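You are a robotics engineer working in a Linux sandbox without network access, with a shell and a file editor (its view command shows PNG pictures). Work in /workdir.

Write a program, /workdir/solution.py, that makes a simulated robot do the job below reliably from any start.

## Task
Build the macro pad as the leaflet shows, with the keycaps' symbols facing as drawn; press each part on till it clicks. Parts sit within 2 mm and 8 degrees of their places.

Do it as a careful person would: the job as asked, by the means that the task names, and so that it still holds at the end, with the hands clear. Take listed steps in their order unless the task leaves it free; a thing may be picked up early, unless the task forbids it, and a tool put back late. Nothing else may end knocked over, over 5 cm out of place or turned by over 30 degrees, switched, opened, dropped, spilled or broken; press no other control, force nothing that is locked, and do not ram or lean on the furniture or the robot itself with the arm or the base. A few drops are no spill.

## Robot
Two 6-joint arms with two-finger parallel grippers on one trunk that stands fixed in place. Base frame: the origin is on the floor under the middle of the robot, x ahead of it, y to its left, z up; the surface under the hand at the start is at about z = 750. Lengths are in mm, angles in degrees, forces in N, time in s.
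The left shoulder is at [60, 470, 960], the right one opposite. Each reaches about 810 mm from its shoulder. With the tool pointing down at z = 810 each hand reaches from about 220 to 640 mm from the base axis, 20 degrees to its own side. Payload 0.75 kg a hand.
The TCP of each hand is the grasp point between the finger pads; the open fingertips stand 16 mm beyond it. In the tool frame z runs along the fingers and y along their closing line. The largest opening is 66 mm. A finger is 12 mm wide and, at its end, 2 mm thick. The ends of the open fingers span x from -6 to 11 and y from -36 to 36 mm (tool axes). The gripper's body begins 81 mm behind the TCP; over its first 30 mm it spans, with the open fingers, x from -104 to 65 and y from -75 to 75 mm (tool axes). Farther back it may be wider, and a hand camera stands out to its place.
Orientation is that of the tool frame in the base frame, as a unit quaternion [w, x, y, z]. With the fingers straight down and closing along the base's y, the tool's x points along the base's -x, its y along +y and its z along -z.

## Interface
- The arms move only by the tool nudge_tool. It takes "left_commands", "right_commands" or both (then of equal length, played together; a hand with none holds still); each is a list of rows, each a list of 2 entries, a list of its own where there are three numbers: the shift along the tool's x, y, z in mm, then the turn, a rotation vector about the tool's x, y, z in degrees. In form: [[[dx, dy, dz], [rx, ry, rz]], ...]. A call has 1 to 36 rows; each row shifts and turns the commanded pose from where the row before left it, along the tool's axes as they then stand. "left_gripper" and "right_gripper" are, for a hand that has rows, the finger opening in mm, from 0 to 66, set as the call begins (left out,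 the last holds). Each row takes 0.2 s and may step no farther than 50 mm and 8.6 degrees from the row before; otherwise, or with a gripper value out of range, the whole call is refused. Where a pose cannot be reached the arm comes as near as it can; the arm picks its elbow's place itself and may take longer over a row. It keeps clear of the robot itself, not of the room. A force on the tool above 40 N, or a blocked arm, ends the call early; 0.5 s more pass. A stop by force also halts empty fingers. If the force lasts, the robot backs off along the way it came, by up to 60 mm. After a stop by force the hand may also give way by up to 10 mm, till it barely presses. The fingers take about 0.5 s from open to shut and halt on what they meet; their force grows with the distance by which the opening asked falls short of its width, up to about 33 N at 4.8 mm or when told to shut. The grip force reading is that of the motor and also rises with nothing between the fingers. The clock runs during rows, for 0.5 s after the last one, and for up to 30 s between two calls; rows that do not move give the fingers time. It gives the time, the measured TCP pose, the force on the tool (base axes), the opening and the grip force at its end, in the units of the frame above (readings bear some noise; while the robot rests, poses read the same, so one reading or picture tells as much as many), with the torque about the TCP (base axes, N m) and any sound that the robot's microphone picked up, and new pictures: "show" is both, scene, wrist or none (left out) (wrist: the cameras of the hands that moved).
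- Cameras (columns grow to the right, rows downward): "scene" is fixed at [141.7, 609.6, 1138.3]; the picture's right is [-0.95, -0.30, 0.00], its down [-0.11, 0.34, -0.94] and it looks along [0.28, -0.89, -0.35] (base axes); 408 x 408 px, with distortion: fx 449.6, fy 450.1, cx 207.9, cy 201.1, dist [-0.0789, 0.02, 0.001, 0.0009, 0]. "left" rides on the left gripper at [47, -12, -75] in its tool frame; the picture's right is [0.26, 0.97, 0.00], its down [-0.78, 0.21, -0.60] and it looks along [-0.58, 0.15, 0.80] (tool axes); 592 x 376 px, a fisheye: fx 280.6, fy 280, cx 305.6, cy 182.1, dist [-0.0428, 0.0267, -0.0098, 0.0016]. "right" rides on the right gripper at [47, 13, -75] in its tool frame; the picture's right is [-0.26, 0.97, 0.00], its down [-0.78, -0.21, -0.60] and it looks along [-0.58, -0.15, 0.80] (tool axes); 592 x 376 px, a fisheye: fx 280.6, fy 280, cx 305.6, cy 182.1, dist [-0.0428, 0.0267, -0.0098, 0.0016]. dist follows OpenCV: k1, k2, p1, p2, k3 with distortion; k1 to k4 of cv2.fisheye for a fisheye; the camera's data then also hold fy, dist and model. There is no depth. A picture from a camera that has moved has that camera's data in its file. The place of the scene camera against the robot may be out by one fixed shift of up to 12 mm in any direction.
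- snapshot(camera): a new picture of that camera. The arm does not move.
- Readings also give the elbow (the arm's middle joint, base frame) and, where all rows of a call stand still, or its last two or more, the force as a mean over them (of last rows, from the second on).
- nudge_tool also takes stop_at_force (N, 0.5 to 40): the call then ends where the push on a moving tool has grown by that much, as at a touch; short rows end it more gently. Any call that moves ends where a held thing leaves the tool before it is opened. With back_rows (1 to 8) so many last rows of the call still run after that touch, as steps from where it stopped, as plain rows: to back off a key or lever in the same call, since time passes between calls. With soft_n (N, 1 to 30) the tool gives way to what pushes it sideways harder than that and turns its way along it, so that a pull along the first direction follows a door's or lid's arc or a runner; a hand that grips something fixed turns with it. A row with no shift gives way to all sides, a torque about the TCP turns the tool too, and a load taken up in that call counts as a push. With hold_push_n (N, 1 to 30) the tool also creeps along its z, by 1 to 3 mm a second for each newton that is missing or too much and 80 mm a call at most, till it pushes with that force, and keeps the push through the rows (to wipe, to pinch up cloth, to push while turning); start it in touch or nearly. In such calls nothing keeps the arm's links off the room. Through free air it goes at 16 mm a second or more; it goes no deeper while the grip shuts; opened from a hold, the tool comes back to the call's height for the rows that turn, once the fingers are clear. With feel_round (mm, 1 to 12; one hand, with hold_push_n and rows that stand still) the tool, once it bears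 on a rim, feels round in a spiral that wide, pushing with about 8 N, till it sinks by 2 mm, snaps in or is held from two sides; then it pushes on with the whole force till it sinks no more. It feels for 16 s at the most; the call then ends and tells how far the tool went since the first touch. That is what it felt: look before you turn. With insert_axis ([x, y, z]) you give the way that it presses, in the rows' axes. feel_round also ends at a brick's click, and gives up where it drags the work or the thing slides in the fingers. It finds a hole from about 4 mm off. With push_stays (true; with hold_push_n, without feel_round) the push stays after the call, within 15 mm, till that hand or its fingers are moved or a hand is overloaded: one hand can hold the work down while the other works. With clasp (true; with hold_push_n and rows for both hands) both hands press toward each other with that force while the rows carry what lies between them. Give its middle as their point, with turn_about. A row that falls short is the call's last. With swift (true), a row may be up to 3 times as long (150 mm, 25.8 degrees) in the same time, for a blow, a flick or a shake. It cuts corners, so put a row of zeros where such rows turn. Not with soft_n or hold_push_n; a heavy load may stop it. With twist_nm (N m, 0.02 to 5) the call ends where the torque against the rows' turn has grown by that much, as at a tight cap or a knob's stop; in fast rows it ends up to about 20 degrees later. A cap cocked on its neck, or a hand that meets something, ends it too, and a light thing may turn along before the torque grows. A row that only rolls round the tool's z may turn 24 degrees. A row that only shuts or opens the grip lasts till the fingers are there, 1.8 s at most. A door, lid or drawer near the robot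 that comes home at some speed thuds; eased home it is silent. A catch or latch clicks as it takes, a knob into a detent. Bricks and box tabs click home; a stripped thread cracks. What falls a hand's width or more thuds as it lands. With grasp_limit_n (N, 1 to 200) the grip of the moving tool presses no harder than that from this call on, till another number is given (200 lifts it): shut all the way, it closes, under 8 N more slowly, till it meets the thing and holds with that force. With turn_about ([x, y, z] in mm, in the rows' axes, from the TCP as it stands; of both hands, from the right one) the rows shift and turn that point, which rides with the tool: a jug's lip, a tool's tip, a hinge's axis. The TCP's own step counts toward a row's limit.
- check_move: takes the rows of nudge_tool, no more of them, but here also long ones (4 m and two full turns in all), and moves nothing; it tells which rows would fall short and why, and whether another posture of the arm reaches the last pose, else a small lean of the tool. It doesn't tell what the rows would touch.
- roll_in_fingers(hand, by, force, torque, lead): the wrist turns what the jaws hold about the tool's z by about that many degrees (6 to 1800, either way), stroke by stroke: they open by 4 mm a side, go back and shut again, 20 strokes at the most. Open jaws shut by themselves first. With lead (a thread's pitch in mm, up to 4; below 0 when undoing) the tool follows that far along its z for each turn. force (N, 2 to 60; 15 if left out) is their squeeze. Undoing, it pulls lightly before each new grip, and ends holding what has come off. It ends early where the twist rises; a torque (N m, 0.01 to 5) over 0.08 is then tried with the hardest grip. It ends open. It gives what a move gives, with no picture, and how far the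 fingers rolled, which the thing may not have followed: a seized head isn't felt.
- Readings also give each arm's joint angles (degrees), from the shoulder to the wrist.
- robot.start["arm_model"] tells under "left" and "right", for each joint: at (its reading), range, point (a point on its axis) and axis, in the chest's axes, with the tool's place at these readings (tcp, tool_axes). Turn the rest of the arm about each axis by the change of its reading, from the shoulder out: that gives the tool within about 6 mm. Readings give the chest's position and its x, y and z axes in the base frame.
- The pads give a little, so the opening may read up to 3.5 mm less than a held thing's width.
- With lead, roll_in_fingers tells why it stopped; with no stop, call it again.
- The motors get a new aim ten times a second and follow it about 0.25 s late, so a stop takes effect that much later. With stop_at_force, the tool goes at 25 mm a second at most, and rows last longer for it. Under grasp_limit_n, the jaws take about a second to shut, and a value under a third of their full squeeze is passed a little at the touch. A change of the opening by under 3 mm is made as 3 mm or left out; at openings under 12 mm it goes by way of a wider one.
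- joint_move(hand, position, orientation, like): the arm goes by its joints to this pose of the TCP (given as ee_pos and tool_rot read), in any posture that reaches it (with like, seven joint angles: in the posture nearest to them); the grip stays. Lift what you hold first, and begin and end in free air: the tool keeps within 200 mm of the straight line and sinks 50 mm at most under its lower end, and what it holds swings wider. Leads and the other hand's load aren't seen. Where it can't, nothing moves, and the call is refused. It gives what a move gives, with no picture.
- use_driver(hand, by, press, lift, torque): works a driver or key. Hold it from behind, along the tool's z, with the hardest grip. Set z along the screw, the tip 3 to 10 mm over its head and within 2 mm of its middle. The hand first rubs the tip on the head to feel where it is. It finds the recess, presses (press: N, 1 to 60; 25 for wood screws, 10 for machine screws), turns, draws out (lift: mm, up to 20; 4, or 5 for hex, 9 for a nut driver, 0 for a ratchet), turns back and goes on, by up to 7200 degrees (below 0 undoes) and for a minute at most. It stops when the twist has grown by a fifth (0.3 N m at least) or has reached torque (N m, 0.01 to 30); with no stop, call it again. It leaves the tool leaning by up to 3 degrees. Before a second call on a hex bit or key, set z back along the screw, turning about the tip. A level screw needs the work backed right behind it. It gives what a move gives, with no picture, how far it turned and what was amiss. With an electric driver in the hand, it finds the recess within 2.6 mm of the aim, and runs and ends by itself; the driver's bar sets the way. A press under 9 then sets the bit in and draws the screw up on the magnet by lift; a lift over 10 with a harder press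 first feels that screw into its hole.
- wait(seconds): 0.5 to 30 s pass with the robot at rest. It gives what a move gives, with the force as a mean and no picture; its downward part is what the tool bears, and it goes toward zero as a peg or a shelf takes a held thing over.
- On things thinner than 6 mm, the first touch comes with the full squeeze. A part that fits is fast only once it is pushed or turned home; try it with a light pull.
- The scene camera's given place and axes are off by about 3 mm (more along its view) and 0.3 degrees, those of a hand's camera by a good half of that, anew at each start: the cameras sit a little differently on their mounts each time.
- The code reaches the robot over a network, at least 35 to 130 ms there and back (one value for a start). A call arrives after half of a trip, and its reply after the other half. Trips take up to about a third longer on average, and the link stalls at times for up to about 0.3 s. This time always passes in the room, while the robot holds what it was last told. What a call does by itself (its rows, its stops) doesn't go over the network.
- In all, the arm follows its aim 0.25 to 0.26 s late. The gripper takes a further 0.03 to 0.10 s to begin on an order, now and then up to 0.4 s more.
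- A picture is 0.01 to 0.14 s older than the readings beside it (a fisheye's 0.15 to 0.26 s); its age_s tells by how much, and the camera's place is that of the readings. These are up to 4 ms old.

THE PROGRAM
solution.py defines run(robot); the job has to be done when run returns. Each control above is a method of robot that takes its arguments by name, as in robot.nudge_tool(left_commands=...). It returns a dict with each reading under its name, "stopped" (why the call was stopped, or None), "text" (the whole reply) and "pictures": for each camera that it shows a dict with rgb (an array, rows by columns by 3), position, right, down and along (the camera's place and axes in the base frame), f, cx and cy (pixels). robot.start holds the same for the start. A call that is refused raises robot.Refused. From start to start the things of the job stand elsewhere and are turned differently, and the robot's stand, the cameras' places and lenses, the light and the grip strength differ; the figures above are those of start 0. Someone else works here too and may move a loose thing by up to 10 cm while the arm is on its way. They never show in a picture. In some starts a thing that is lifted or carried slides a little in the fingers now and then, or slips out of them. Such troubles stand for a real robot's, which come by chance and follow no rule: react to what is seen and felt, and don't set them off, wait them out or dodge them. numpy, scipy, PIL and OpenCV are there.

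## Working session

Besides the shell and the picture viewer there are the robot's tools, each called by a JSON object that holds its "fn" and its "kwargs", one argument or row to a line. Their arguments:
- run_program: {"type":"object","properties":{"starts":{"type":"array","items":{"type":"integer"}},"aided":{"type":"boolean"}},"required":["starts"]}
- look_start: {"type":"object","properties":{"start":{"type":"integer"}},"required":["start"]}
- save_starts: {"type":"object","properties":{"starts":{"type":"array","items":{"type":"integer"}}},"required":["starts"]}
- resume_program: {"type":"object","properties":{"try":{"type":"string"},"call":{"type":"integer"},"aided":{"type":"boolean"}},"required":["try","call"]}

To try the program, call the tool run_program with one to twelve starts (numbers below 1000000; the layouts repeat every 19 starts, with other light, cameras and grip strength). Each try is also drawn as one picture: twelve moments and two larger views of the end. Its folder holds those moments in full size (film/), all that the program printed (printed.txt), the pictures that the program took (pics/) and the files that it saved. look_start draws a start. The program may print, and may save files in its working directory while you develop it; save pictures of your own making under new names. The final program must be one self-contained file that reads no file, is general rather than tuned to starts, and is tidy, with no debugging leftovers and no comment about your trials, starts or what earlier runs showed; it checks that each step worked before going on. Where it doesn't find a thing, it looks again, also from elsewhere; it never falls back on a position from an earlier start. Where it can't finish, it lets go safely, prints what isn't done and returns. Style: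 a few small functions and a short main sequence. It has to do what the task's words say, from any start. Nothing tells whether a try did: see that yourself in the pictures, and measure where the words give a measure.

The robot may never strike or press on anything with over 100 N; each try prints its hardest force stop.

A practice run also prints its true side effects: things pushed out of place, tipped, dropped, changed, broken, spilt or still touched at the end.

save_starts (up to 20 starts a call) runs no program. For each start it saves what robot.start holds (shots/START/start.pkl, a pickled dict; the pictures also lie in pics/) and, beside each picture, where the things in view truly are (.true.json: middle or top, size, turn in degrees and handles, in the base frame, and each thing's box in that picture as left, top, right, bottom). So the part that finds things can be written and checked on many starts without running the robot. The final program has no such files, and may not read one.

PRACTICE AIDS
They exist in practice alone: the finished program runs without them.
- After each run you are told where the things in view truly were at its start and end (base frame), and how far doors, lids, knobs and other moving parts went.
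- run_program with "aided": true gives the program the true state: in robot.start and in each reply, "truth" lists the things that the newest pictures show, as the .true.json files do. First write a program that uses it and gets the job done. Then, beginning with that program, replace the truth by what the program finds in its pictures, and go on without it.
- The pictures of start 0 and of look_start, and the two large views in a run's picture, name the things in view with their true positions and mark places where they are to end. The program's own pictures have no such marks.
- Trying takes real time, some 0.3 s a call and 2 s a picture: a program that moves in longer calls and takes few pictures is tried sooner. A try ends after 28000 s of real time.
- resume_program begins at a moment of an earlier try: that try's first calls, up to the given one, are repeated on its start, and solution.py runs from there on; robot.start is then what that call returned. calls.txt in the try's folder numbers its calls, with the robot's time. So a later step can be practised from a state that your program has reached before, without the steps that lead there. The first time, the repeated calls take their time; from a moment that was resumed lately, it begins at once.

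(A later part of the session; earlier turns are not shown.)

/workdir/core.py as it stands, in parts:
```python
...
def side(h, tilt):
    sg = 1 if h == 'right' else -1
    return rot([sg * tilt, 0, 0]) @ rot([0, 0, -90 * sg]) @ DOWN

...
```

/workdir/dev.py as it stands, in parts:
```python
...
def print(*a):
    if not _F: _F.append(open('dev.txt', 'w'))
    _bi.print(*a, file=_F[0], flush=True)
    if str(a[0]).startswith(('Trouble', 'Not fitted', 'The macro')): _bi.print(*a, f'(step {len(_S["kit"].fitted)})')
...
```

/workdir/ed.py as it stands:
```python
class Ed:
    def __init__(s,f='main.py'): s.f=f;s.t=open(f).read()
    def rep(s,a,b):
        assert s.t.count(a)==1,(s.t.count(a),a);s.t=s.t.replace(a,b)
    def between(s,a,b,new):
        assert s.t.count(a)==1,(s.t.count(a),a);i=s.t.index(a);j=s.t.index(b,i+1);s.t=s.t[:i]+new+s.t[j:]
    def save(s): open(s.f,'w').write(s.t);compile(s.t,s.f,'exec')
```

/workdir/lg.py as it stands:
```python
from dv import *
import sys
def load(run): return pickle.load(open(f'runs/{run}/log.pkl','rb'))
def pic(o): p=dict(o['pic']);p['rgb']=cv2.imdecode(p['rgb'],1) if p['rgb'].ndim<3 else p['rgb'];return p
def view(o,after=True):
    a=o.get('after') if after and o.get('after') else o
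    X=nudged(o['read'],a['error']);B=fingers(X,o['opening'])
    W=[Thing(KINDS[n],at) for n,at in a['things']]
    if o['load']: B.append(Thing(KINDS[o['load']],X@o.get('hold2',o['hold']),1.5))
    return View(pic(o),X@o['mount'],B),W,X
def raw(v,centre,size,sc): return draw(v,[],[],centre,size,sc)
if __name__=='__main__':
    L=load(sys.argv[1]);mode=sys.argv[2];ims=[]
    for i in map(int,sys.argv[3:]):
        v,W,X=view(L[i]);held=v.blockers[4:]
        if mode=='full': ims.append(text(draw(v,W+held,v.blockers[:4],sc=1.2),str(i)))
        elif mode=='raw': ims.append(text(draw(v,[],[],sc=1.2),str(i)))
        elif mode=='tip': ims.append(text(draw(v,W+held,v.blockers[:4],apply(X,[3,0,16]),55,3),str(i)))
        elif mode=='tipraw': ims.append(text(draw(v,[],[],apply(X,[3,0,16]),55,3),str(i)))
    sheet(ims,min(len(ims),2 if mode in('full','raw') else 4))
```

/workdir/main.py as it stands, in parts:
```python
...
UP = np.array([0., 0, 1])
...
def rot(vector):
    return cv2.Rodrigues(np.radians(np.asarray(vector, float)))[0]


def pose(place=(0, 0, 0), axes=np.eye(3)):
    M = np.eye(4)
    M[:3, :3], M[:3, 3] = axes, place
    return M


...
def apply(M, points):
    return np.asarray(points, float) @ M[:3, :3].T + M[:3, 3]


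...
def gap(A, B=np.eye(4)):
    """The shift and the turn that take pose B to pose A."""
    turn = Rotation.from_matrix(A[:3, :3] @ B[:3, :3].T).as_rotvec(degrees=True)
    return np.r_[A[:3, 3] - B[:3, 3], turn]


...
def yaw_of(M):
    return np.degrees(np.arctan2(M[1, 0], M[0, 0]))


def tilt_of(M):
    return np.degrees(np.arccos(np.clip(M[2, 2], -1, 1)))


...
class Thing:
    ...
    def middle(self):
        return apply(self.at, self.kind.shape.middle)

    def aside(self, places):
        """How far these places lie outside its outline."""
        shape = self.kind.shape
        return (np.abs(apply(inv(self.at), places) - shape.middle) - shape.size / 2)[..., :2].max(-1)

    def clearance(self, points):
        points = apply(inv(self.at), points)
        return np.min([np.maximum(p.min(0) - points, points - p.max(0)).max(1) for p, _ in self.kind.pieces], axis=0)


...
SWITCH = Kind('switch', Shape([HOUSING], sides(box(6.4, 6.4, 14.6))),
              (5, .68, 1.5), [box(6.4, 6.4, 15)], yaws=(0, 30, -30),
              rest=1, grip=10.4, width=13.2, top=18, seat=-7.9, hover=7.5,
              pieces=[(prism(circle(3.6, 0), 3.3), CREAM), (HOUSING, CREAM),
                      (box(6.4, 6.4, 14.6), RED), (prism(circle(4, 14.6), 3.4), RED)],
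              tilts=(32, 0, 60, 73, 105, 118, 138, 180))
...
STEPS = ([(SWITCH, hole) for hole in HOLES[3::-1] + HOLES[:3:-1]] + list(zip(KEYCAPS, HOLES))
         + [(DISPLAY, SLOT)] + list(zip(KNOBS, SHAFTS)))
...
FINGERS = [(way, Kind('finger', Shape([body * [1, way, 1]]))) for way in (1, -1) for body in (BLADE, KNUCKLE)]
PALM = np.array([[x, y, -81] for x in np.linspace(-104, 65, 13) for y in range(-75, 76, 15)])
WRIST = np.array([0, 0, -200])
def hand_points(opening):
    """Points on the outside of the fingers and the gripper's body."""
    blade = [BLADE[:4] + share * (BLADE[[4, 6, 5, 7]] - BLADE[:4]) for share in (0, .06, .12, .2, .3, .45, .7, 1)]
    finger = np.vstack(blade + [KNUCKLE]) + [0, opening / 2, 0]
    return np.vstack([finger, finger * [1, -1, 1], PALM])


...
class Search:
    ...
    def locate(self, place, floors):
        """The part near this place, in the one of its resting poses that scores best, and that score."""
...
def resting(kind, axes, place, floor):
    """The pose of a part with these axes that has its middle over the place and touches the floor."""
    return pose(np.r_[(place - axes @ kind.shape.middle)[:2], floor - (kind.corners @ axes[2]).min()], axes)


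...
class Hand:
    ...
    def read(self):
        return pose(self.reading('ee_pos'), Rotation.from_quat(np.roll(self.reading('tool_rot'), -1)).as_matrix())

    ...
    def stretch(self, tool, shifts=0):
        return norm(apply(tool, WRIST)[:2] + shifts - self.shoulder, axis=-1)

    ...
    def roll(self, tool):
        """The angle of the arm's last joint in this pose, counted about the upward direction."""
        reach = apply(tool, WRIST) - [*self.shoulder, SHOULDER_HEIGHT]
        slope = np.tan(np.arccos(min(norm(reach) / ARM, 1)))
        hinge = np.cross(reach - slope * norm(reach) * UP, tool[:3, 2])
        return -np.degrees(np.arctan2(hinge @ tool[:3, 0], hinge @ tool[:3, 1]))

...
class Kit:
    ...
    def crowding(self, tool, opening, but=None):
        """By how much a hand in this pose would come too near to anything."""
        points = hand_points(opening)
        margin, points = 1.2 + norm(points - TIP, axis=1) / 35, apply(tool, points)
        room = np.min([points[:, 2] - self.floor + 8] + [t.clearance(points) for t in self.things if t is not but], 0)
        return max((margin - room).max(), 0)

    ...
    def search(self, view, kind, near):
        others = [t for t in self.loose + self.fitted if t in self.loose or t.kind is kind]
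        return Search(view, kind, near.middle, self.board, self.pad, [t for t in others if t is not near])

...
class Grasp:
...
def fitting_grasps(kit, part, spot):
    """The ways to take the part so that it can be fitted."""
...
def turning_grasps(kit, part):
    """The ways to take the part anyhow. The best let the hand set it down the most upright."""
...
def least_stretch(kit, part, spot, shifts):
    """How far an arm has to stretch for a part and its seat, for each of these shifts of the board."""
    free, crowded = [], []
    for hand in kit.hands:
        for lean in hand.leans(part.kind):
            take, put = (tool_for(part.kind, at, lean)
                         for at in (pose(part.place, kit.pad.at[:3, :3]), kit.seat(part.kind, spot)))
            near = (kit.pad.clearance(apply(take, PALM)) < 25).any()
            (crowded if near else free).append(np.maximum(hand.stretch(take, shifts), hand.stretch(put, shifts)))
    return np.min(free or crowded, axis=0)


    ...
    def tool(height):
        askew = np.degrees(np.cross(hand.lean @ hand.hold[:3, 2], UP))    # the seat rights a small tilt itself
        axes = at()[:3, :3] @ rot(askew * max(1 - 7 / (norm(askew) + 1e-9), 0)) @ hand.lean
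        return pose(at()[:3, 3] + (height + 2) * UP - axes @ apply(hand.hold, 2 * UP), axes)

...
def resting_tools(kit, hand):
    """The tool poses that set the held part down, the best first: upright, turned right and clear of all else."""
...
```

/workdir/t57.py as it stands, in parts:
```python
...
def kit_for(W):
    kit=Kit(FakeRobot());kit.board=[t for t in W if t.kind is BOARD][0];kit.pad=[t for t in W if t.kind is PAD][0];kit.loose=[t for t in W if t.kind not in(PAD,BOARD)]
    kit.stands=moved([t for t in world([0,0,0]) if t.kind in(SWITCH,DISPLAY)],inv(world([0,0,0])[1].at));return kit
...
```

View /workdir/v/m.png

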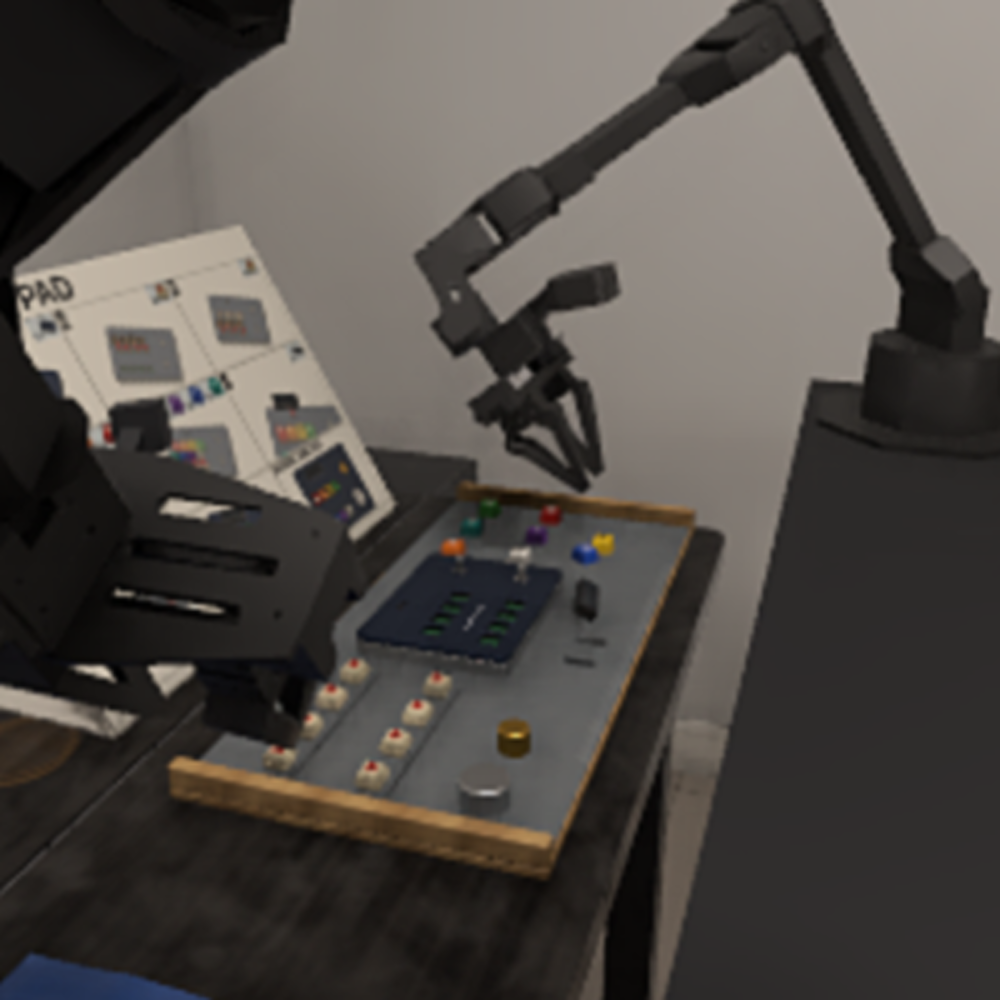

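```bash
cd /workdir; python - <<'E'
from ed import Ed
e=Ed('main.py')
e.rep("PALM = np.array([[x, y, -81] for x in np.linspace(-104, 65, 13) for y in range(-75, 76, 15)])","PALM = np.array([[x, y, -81] for x in np.linspace(-104, 65, 13) for y in (-75, -55, -38, -20, 0, 20, 38, 55, 75)\n                 if abs(x) < 40 or abs(y) < 25])")
e.rep("    return np.vstack([finger, finger * [1, -1, 1], PALM])","    return np.vstack([finger, finger * [1, -1, 1], PALM, WRIST + [0, 0, -40]])")
e.rep("            near = (kit.pad.clearance(apply(take, PALM)) < 25).any()\n","            palm = apply(take, PALM)\n            near = (kit.pad.aside(palm[palm[:, 2] < kit.pad.place[2] + 26]) < 0).any()\n")
e.rep('''        room = np.min([points[:, 2] - self.floor + 8] + [t.clearance(points) for t in self.things if t is not but], 0)
''','''        x, _, z = apply(inv(self.board.at), points + self.slid).T
        table, leaflet = z + 8, 125 + z / 2 - x
        room = np.min([table, leaflet] + [t.clearance(points) for t in self.things if t is not but], axis=0)
''')
e.save()
E
python t57.py; cat > t58.py <<'E'
from t57 import *
D=pickle.load(open('drops.pkl','rb'));t0=time.time();n=0
for o in D:
    if o['tag'].split()[0]!='over': continue
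    v,W,X=view(o);kind=KINDS[o['tag'].split(' ',1)[1]];t=o['t'];kit=kit_for(W);n+=1
    kit.steps=[s for s in STEPS if s[0] is kind][:1];spot=kit.steps[0][1]
    place=o['c']
    tops = [(kit.floor - 8, -99)] + [(t.place[2] + t.kind.top, t.aside(place)) for t in [kit.board] + kit.built]
    lowest = max(z for z, aside in tops if aside < -8)
    floors = {round(z, 1) for z, aside in tops if aside < 8 and z >= lowest}
    s,part=kit.search(v,kind,Thing(kind,pose(place))).locate(place,floors);kit.loose.append(part)
    line=f"{o['id']} {kind.name[:6]} t{t['tilt']} z{part.middle[2]-o['c'][2]:.0f}:"
    for it in range(4):
        G=sorted(fitting_grasps(kit,part,spot),key=lambda g:g.cost)
        d=lambda g:f"{g.hand.side[0]} tilt{np.degrees(np.arcsin(g.tool[2,0])):.0f} s{g.hand.stretch(g.tool):.0f} r{g.hand.roll(g.tool):.0f} c{kit.crowding(g.tool,g.opening,part):.1f}"
        if G: line+=f" [{tilt_of(part.at):.0f}] FIT {d(G[0])}";break
        g=min(turning_grasps(kit,part),key=lambda g:g.cost,default=None)
        if not g: line+=' NONE';break
        sk=np.degrees(np.arccos(np.abs(g.tool[:3,1]@part.at[:3,:3])[:2].max()))
        line+=f" [{tilt_of(part.at):.0f},{yaw_of(part.at):.0f}] turn {d(g)} sk{sk:.0f}"
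        h=g.hand;h.load=part;h.hold=inv(g.tool)@part.at;kit.loose.remove(part);h.reply=dict(h.reply);h.reply[h.side+'_opening']=16;h.error=gap(g.tool,h.read())
        T=resting_tools(kit,h)[0];at=T@h.hold;h.load=None
        line+=f" put{np.degrees(np.arcsin(T[2,0])):.0f} {(at[:2,3]-kit.board.place[:2]).round()} c{kit.crowding(T,27):.1f} >{tilt_of(at):.0f}"
        tl=min([x for x in kind.tilts if x or kind is not SWITCH],key=lambda x:abs(x-tilt_of(at)))
        ax=np.cross(UP,at[:3,2]);ax/=norm(ax)+1e-9;R=rot(ax*(tl-tilt_of(at)))@at[:3,:3]
        if abs(R[2,1])>abs(R[2,0]) and tl: R=R@rot(90*UP)
        part=Thing(kind,resting(kind,R,apply(at,kind.shape.middle),kit.floor));kit.loose.append(part)
    print(line)
print((time.time()-t0)/n)
E
timeout 560 python t58.py
```

```text
(0, 0)  l527 l542 l557 r553 l500 l516 l531 r497 r434 r446 r459 r472 r401 r414 r428 r442 r480 r486 r534
(-50, 50)  l457 l472 l487 l502 l431 l446 l462 l478 r432 r446 r461 r476 r404 r419 r435 r451 r477 r508 l513
(150, 50)  SLIDE[-70.  10.] l542 l555 l567 l580 l519 l523 l536 l550 r534 r546 r559 r571 r501 r514 r527 r540 r580 r572/turn30 l562
(100, 0)  SLIDE[-45.  45.] l533 l546 l559 l573 l504 l516 l530 l544 r505 r517 r530 r543 r472 r485 r499 r512 r551 r554 l559
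(50, -49)  SLIDE[-30.   5.] l574 r557 r570 r530 r545 r503 r521 r478 r425 r436 r447 r458 r390 r401 r413 r425 r471 r445 r506
(0, 150)  SLIDE[-10. -10.] l422 l434 l447 l460 l402 l402 l418 l430 r526 l541 r556 r572 r500 r516 r532 r548 l468 l475 l444
(100, 100)  SLIDE[-30. -25.] l525 l537 l550 l563 l503 l505 l520 l532 r536 r548 r561 r574 r504 r517 r530 r544 l571 l577 l544
(150, 0)  SLIDE[-70.  60.] l542 l555 l567 l580 l519 l523 l536 l550 r534 r546 r559 r571 r501 r514 r527 r540 r580 r572/turn30 l562
(0, -49)  l565 r541 r552 r513 r527 r486 r503 r460 r406 r416 r428 r439 r370 r382 r394 r407 r452 r431 r492
(50, 100)  l494 l506 l518 l531 l473 l473 l490 l500 r538 r551 r564 r578 r507 r521 r536 r550 l540 l545 l512
0:15 blue k t0 z-0: [2,55] turn r tilt0 s369 r14 c0.0 sk1 put0 [ -80. -120.] c0.0 >2 [0] FIT r tilt30 s278 r-58 c0.0
0:23 teal k t180 z1: [179,93] turn r tilt-42 s344 r-126 c0.0 sk0 put36 [ -83. -125.] c0.0 >102 [103,-120] turn r tilt30 s456 r7 c0.0 sk0 put-40 [ -83. -120.] c0.0 >33 [0] FIT r tilt30 s278 r-58 c0.0
0:30 switch t32 z-3: [33] FIT l tilt-3 s508 r114 c0.0
0:37 switch t32 z0: [33] FIT l tilt-3 s569 r-129 c0.0
0:46 switch t105 z0: [107,174] turn l tilt0 s551 r8 c0.0 sk45 put-40 [-89. 104.] c0.0 >78 [73,-62] turn l tilt0 s514 r52 c0.0 sk26 put-40 [-84. 107.] c0.0 >34 [32,-72] turn l tilt-25 s425 r-1 c0.0 sk19 put-30 [-84. 103.] c0.0 >28 [32,-40] turn l tilt30 s424 r-102 c0.0 sk21 put30 [-83. 108.] c0.0 >32
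11:16 teal k t0 z-0: [3,-16] turn r tilt0 s440 r-52 c0.0 sk0 put0 [-79. -73.] c0.0 >3 [0] FIT r tilt30 s313 r-69 c0.0
11:23 blue k t0 z-0: [3] FIT r tilt30 s342 r-73 c0.2
11:31 switch t60 z-4: [62,105] turn l tilt0 s508 r-35 c0.0 sk2 put30 [-81. 108.] c0.0 >32 [32] FIT l tilt-2 s520 r156 c0.0
11:41 switch t32 z0: [32] FIT l tilt-2 s473 r149 c0.0
11:49 switch t60 z0: [60] FIT l tilt-30 s511 r94 c0.0
16:23 purple t0 z-0: [2,80] turn r tilt0 s481 r25 c0.0 sk1 put-0 [   1. -168.] c0.0 >2 [0] FIT r tilt30 s405 r-88 c0.0
16:30 red ke t0 z-0: [2,-157] turn r tilt0 s539 r-26 c0.0 sk1 put0 [-79. -73.] c0.0 >2 [0] FIT l tilt30 s442 r116 c0.0
16:39 switch t105 z1: [108,128] turn l tilt30 s525 r-16 c0.0 sk3 put-40 [-86. 106.] c0.0 >38 [32] FIT l tilt-2 s392 r-161 c0.0
16:46 switch t32 z1: [32,101] turn l tilt0 s464 r-36 c0.0 sk1 put0 [-81. 108.] c0.0 >32 [32] FIT l tilt-2 s390 r147 c0.0
18:23 orange t180 z1: [178,-82] turn l tilt-42 s494 r-72 c0.0 sk2 put36 [-48. 110.] c0.0 >101 [103,104] turn r tilt-42 s468 r95 c0.0 sk0 put36 [  62. -123.] c0.0 >25 [0] FIT r tilt30 s382 r-79 c0.0
18:32 green  t180 z0: [176,-179] turn r tilt30 s319 r73 c0.1 sk1 put-40 [ -40. -201.] c0.0 >106 [103,14] turn r tilt30 s423 r-16 c0.0 sk0 put-30 [ -31. -200.] c0.0 >43 [0] FIT r tilt30 s260 r-53 c0.0
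18:40 switch t105 z1: [92,-114] turn l tilt-25 s434 r-58 c0.0 sk15 put36 [-34. 124.] c0.0 >34 [32,-74] turn l tilt0 s458 r-8 c0.0 sk12 put0 [-29. 116.] c0.0 >32 [32] FIT l tilt0 s430 r-15 c0.0
18:49 switch t73 z-0: [93,-10] turn l tilt30 s378 r-77 c0.0 sk0 put-30 [-35. 123.] c0.0 >33 [32] FIT l tilt-2 s463 r-153 c0.0
18:56 switch t105 z1: [107,-4] turn l tilt30 s393 r-73 c0.0 sk0 put-40 [-34. 124.] c0.0 >37 [32] FIT l tilt-2 s465 r-167 c0.0
19:15 green  t180 z0: [177,38] turn r tilt30 s316 r-87 c0.0 sk0 put-40 [ -86. -200.] c0.0 >107 [103,180] turn r tilt30 s385 r-18 c0.0 sk0 put-40 [ -84. -200.] c0.0 >33 [0] FIT r tilt30 s243 r-46 c0.0
19:22 blue k t0 z-0: [3,17] turn r tilt0 s431 r-31 c0.0 sk1 put-0 [ -81. -120.] c0.0 >3 [0] FIT r tilt30 s278 r-58 c0.0
19:29 switch t32 z0: [31] FIT l tilt-1 s540 r110 c0.0
19:37 switch t32 z0: [33] FIT l tilt-3 s563 r-134 c0.0
19:46 switch t73 z-1: [72,-40] turn r tilt0 s523 r-84 c0.0 sk1 put-40 [ -84. -122.] c0.0 >32 [32] FIT r tilt-2 s358 r161 c0.0
25:18 blue k t0 z-0: [2,31] turn r tilt0 s366 r-11 c0.0 sk2 put-0 [ -82. -119.] c0.0 >2 [0] FIT r tilt30 s256 r-51 c0.0
25:26 teal k t110 z-1: [95,112] turn r tilt30 s340 r-63 c2.6 sk1 put-40 [ -84. -119.] c0.0 >25 [0] FIT r tilt30 s253 r-51 c0.0
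25:33 switch t105 z1: [108,124] turn r tilt-25 s572 r87 c1.1 sk0 put36 [-81.  83.] c0.0 >47 [60] FIT l tilt-30 s489 r-76 c0.0
25:40 switch t77 z-0: [81,-143] turn r tilt30 s398 r73 c0.0 sk30 put-40 [-81. -92.] c0.0 >31 [32] FIT r tilt1 s385 r-108 c0.0
25:47 switch t118 z1: [119,174] turn r tilt0 s553 r-53 c2.5 sk1 put-40 [-88. -43.] c0.0 >79 [73,34] turn r tilt0 s379 r-21 c0.0 sk1 put-40 [ -86. -120.] c0.0 >33 [32] FIT r tilt-2 s324 r156 c0.0
26:25 red ke t0 z-0: [3,100] turn r tilt0 s510 r-37 c0.0 sk1 put-0 [ -65. -199.] c0.0 >3 [0] FIT r tilt30 s303 r-65 c0.0
26:33 purple t180 z1: [177,52] turn r tilt30 s336 r-130 c0.0 sk0 put-40 [  -6. -203.] c0.0 >107 [103,-150] turn r tilt30 s527 r-9 c0.0 sk0 put-40 [  -4. -200.] c0.0 >33 [0] FIT r tilt30 s357 r-73 c0.0
26:40 switch t32 z0: [31,116] turn l tilt30 s462 r-13 c0.0 sk0 put30 [-80. 205.] c0.0 >31 [32] FIT l tilt-2 s359 r155 c0.0
26:47 switch t105 z0: [108,3] turn l tilt-42 s453 r103 c12.4 sk0 put36 [-81. 204.] c0.0 >30 [32] FIT l tilt-2 s360 r168 c0.0
26:54 switch t60 z0: [61,77] turn l tilt-25 s447 r-89 c0.6 sk1 put-0 [-79. 206.] c0.0 >36 [32] FIT l tilt-2 s357 r141 c0.0
27:27 teal k t0 z-0: [3,35] turn r tilt0 s487 r88 c0.0 sk2 put-0 [ -65. -199.] c0.0 >3 [0] FIT r tilt30 s279 r-57 c0.0
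27:34 purple t0 z-0: [2,-150] turn r tilt0 s438 r-17 c0.0 sk1 put-0 [  -1. -168.] c0.0 >2 [0] FIT r tilt30 s350 r-70 c0.0
27:41 switch t32 z1: [34] FIT l tilt-4 s543 r-135 c0.0
27:48 switch t141 z0: [137,-173] turn l tilt-25 s558 r-139 c0.1 sk1 put36 [-82. 113.] c0.0 >76 [73,-74] turn l tilt0 s469 r-15 c0.0 sk0 put-40 [-83. 108.] c0.0 >33 [32] FIT l tilt-2 s476 r-166 c0.0
27:57 switch t133 z-0: [134,180] turn l tilt0 s517 r49 c0.0 sk0 put-40 [-86. 111.] c0.0 >94 [105,134] turn r tilt30 s555 r-86 c0.0 sk0 put-40 [-84. -75.] c0.0 >35 [32] FIT r tilt-2 s440 r168 c0.0
37:20 switch t105 z-3: [79,95] turn l tilt-25 s390 r-77 c0.0 sk1 put20 [-46. 110.] c0.0 >34 [32] FIT l tilt-2 s471 r151 c0.0
37:27 switch t0 z-0: [1] FIT r tilt30 s505 r-112 c0.0
6:18 yellow t180 z0: [177,119] turn r tilt30 s470 r-5 c0.0 sk0 put-40 [ -87. -183.] c0.0 >113 [103,-1] turn r tilt30 s373 r-16 c0.0 sk0 put-40 [ -85. -183.] c0.0 >33 [0] FIT r tilt30 s235 r-43 c0.0
6:26 red ke t180 z-0: [176,-59] turn r tilt30 s376 r-47 c0.7 sk3 put-40 [ -88. -183.] c0.0 >108 [103,-2] turn r tilt30 s376 r-14 c0.0 sk1 put-40 [ -85. -183.] c0.0 >33 [0] FIT r tilt30 s238 r-43 c0.0
6:34 switch t118 z-3: [122,-113] turn l tilt-42 s516 r-97 c0.0 sk3 put36 [-79. 111.] c0.0 >44 [32] FIT l tilt-2 s563 r158 c0.0
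6:41 switch t0 z-0: [5,-11] turn l tilt-42 s544 r-87 c0.0 sk0 put-10 [-83. 101.] c0.0 >37 [32] FIT r tilt-2 s508 r163 c0.0
6:48 switch t105 z1: [107,144] turn l tilt0 s561 r12 c0.0 sk1 put-40 [-85. 111.] c0.0 >67 [73,-49] turn l tilt0 s557 r18 c0.0 sk1 put-40 [-82. 108.] c0.0 >33 [32] FIT r tilt-2 s497 r75 c0.0
7:12 purple t0 z-0: [2,-141] turn r tilt0 s467 r-10 c0.0 sk1 put0 [  -1. -168.] c0.0 >2 [0] FIT r tilt30 s373 r-79 c0.0
7:21 yellow t180 z1: [178,-77] turn r tilt30 s357 r81 c0.0 sk1 put-40 [ -87. -186.] c0.0 >108 [103,29] turn r tilt30 s480 r-14 c0.0 sk0 put-40 [ -85. -199.] c0.0 >33 [0] FIT r tilt30 s290 r-63 c0.0
7:28 switch t27 z-4: [30,-5] turn l tilt0 s482 r-58 c0.0 sk30 put10 [-75. 103.] c0.0 >32 [32] FIT l tilt0 s386 r39 c0.0
7:36 switch t110 z-0: [111,155] turn l tilt30 s477 r-24 c0.0 sk60 put-40 [-87. 103.] c0.0 >71 [73,76] turn l tilt0 s426 r78 c0.0 sk29 put-40 [-81. 109.] c0.0 >34 [32,-16] turn l tilt30 s336 r-81 c0.0 sk20 put30 [-77. 109.] c0.0 >32 [32,-66] turn l tilt30 s324 r87 c0.0 sk20 put30 [-77. 109.] c0.0 >32
7:43 switch t118 z1: [118,5] turn l tilt-42 s390 r-113 c0.0 sk63 put36 [-88. 107.] c0.0 >82 [73,30] turn l tilt0 s428 r45 c0.0 sk16 put-40 [-82. 109.] c0.0 >33 [32] FIT l tilt0 s446 r-145 c0.0
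8:18 red ke t180 z1: [179,-83] turn r tilt30 s512 r37 c0.0 sk1 put-40 [ -88. -200.] c0.0 >110 [103,-166] turn r tilt30 s427 r-16 c0.0 sk0 put-40 [ -86. -199.] c0.0 >33 [0] FIT r tilt30 s264 r-54 c0.0
1.1273431594555194
```

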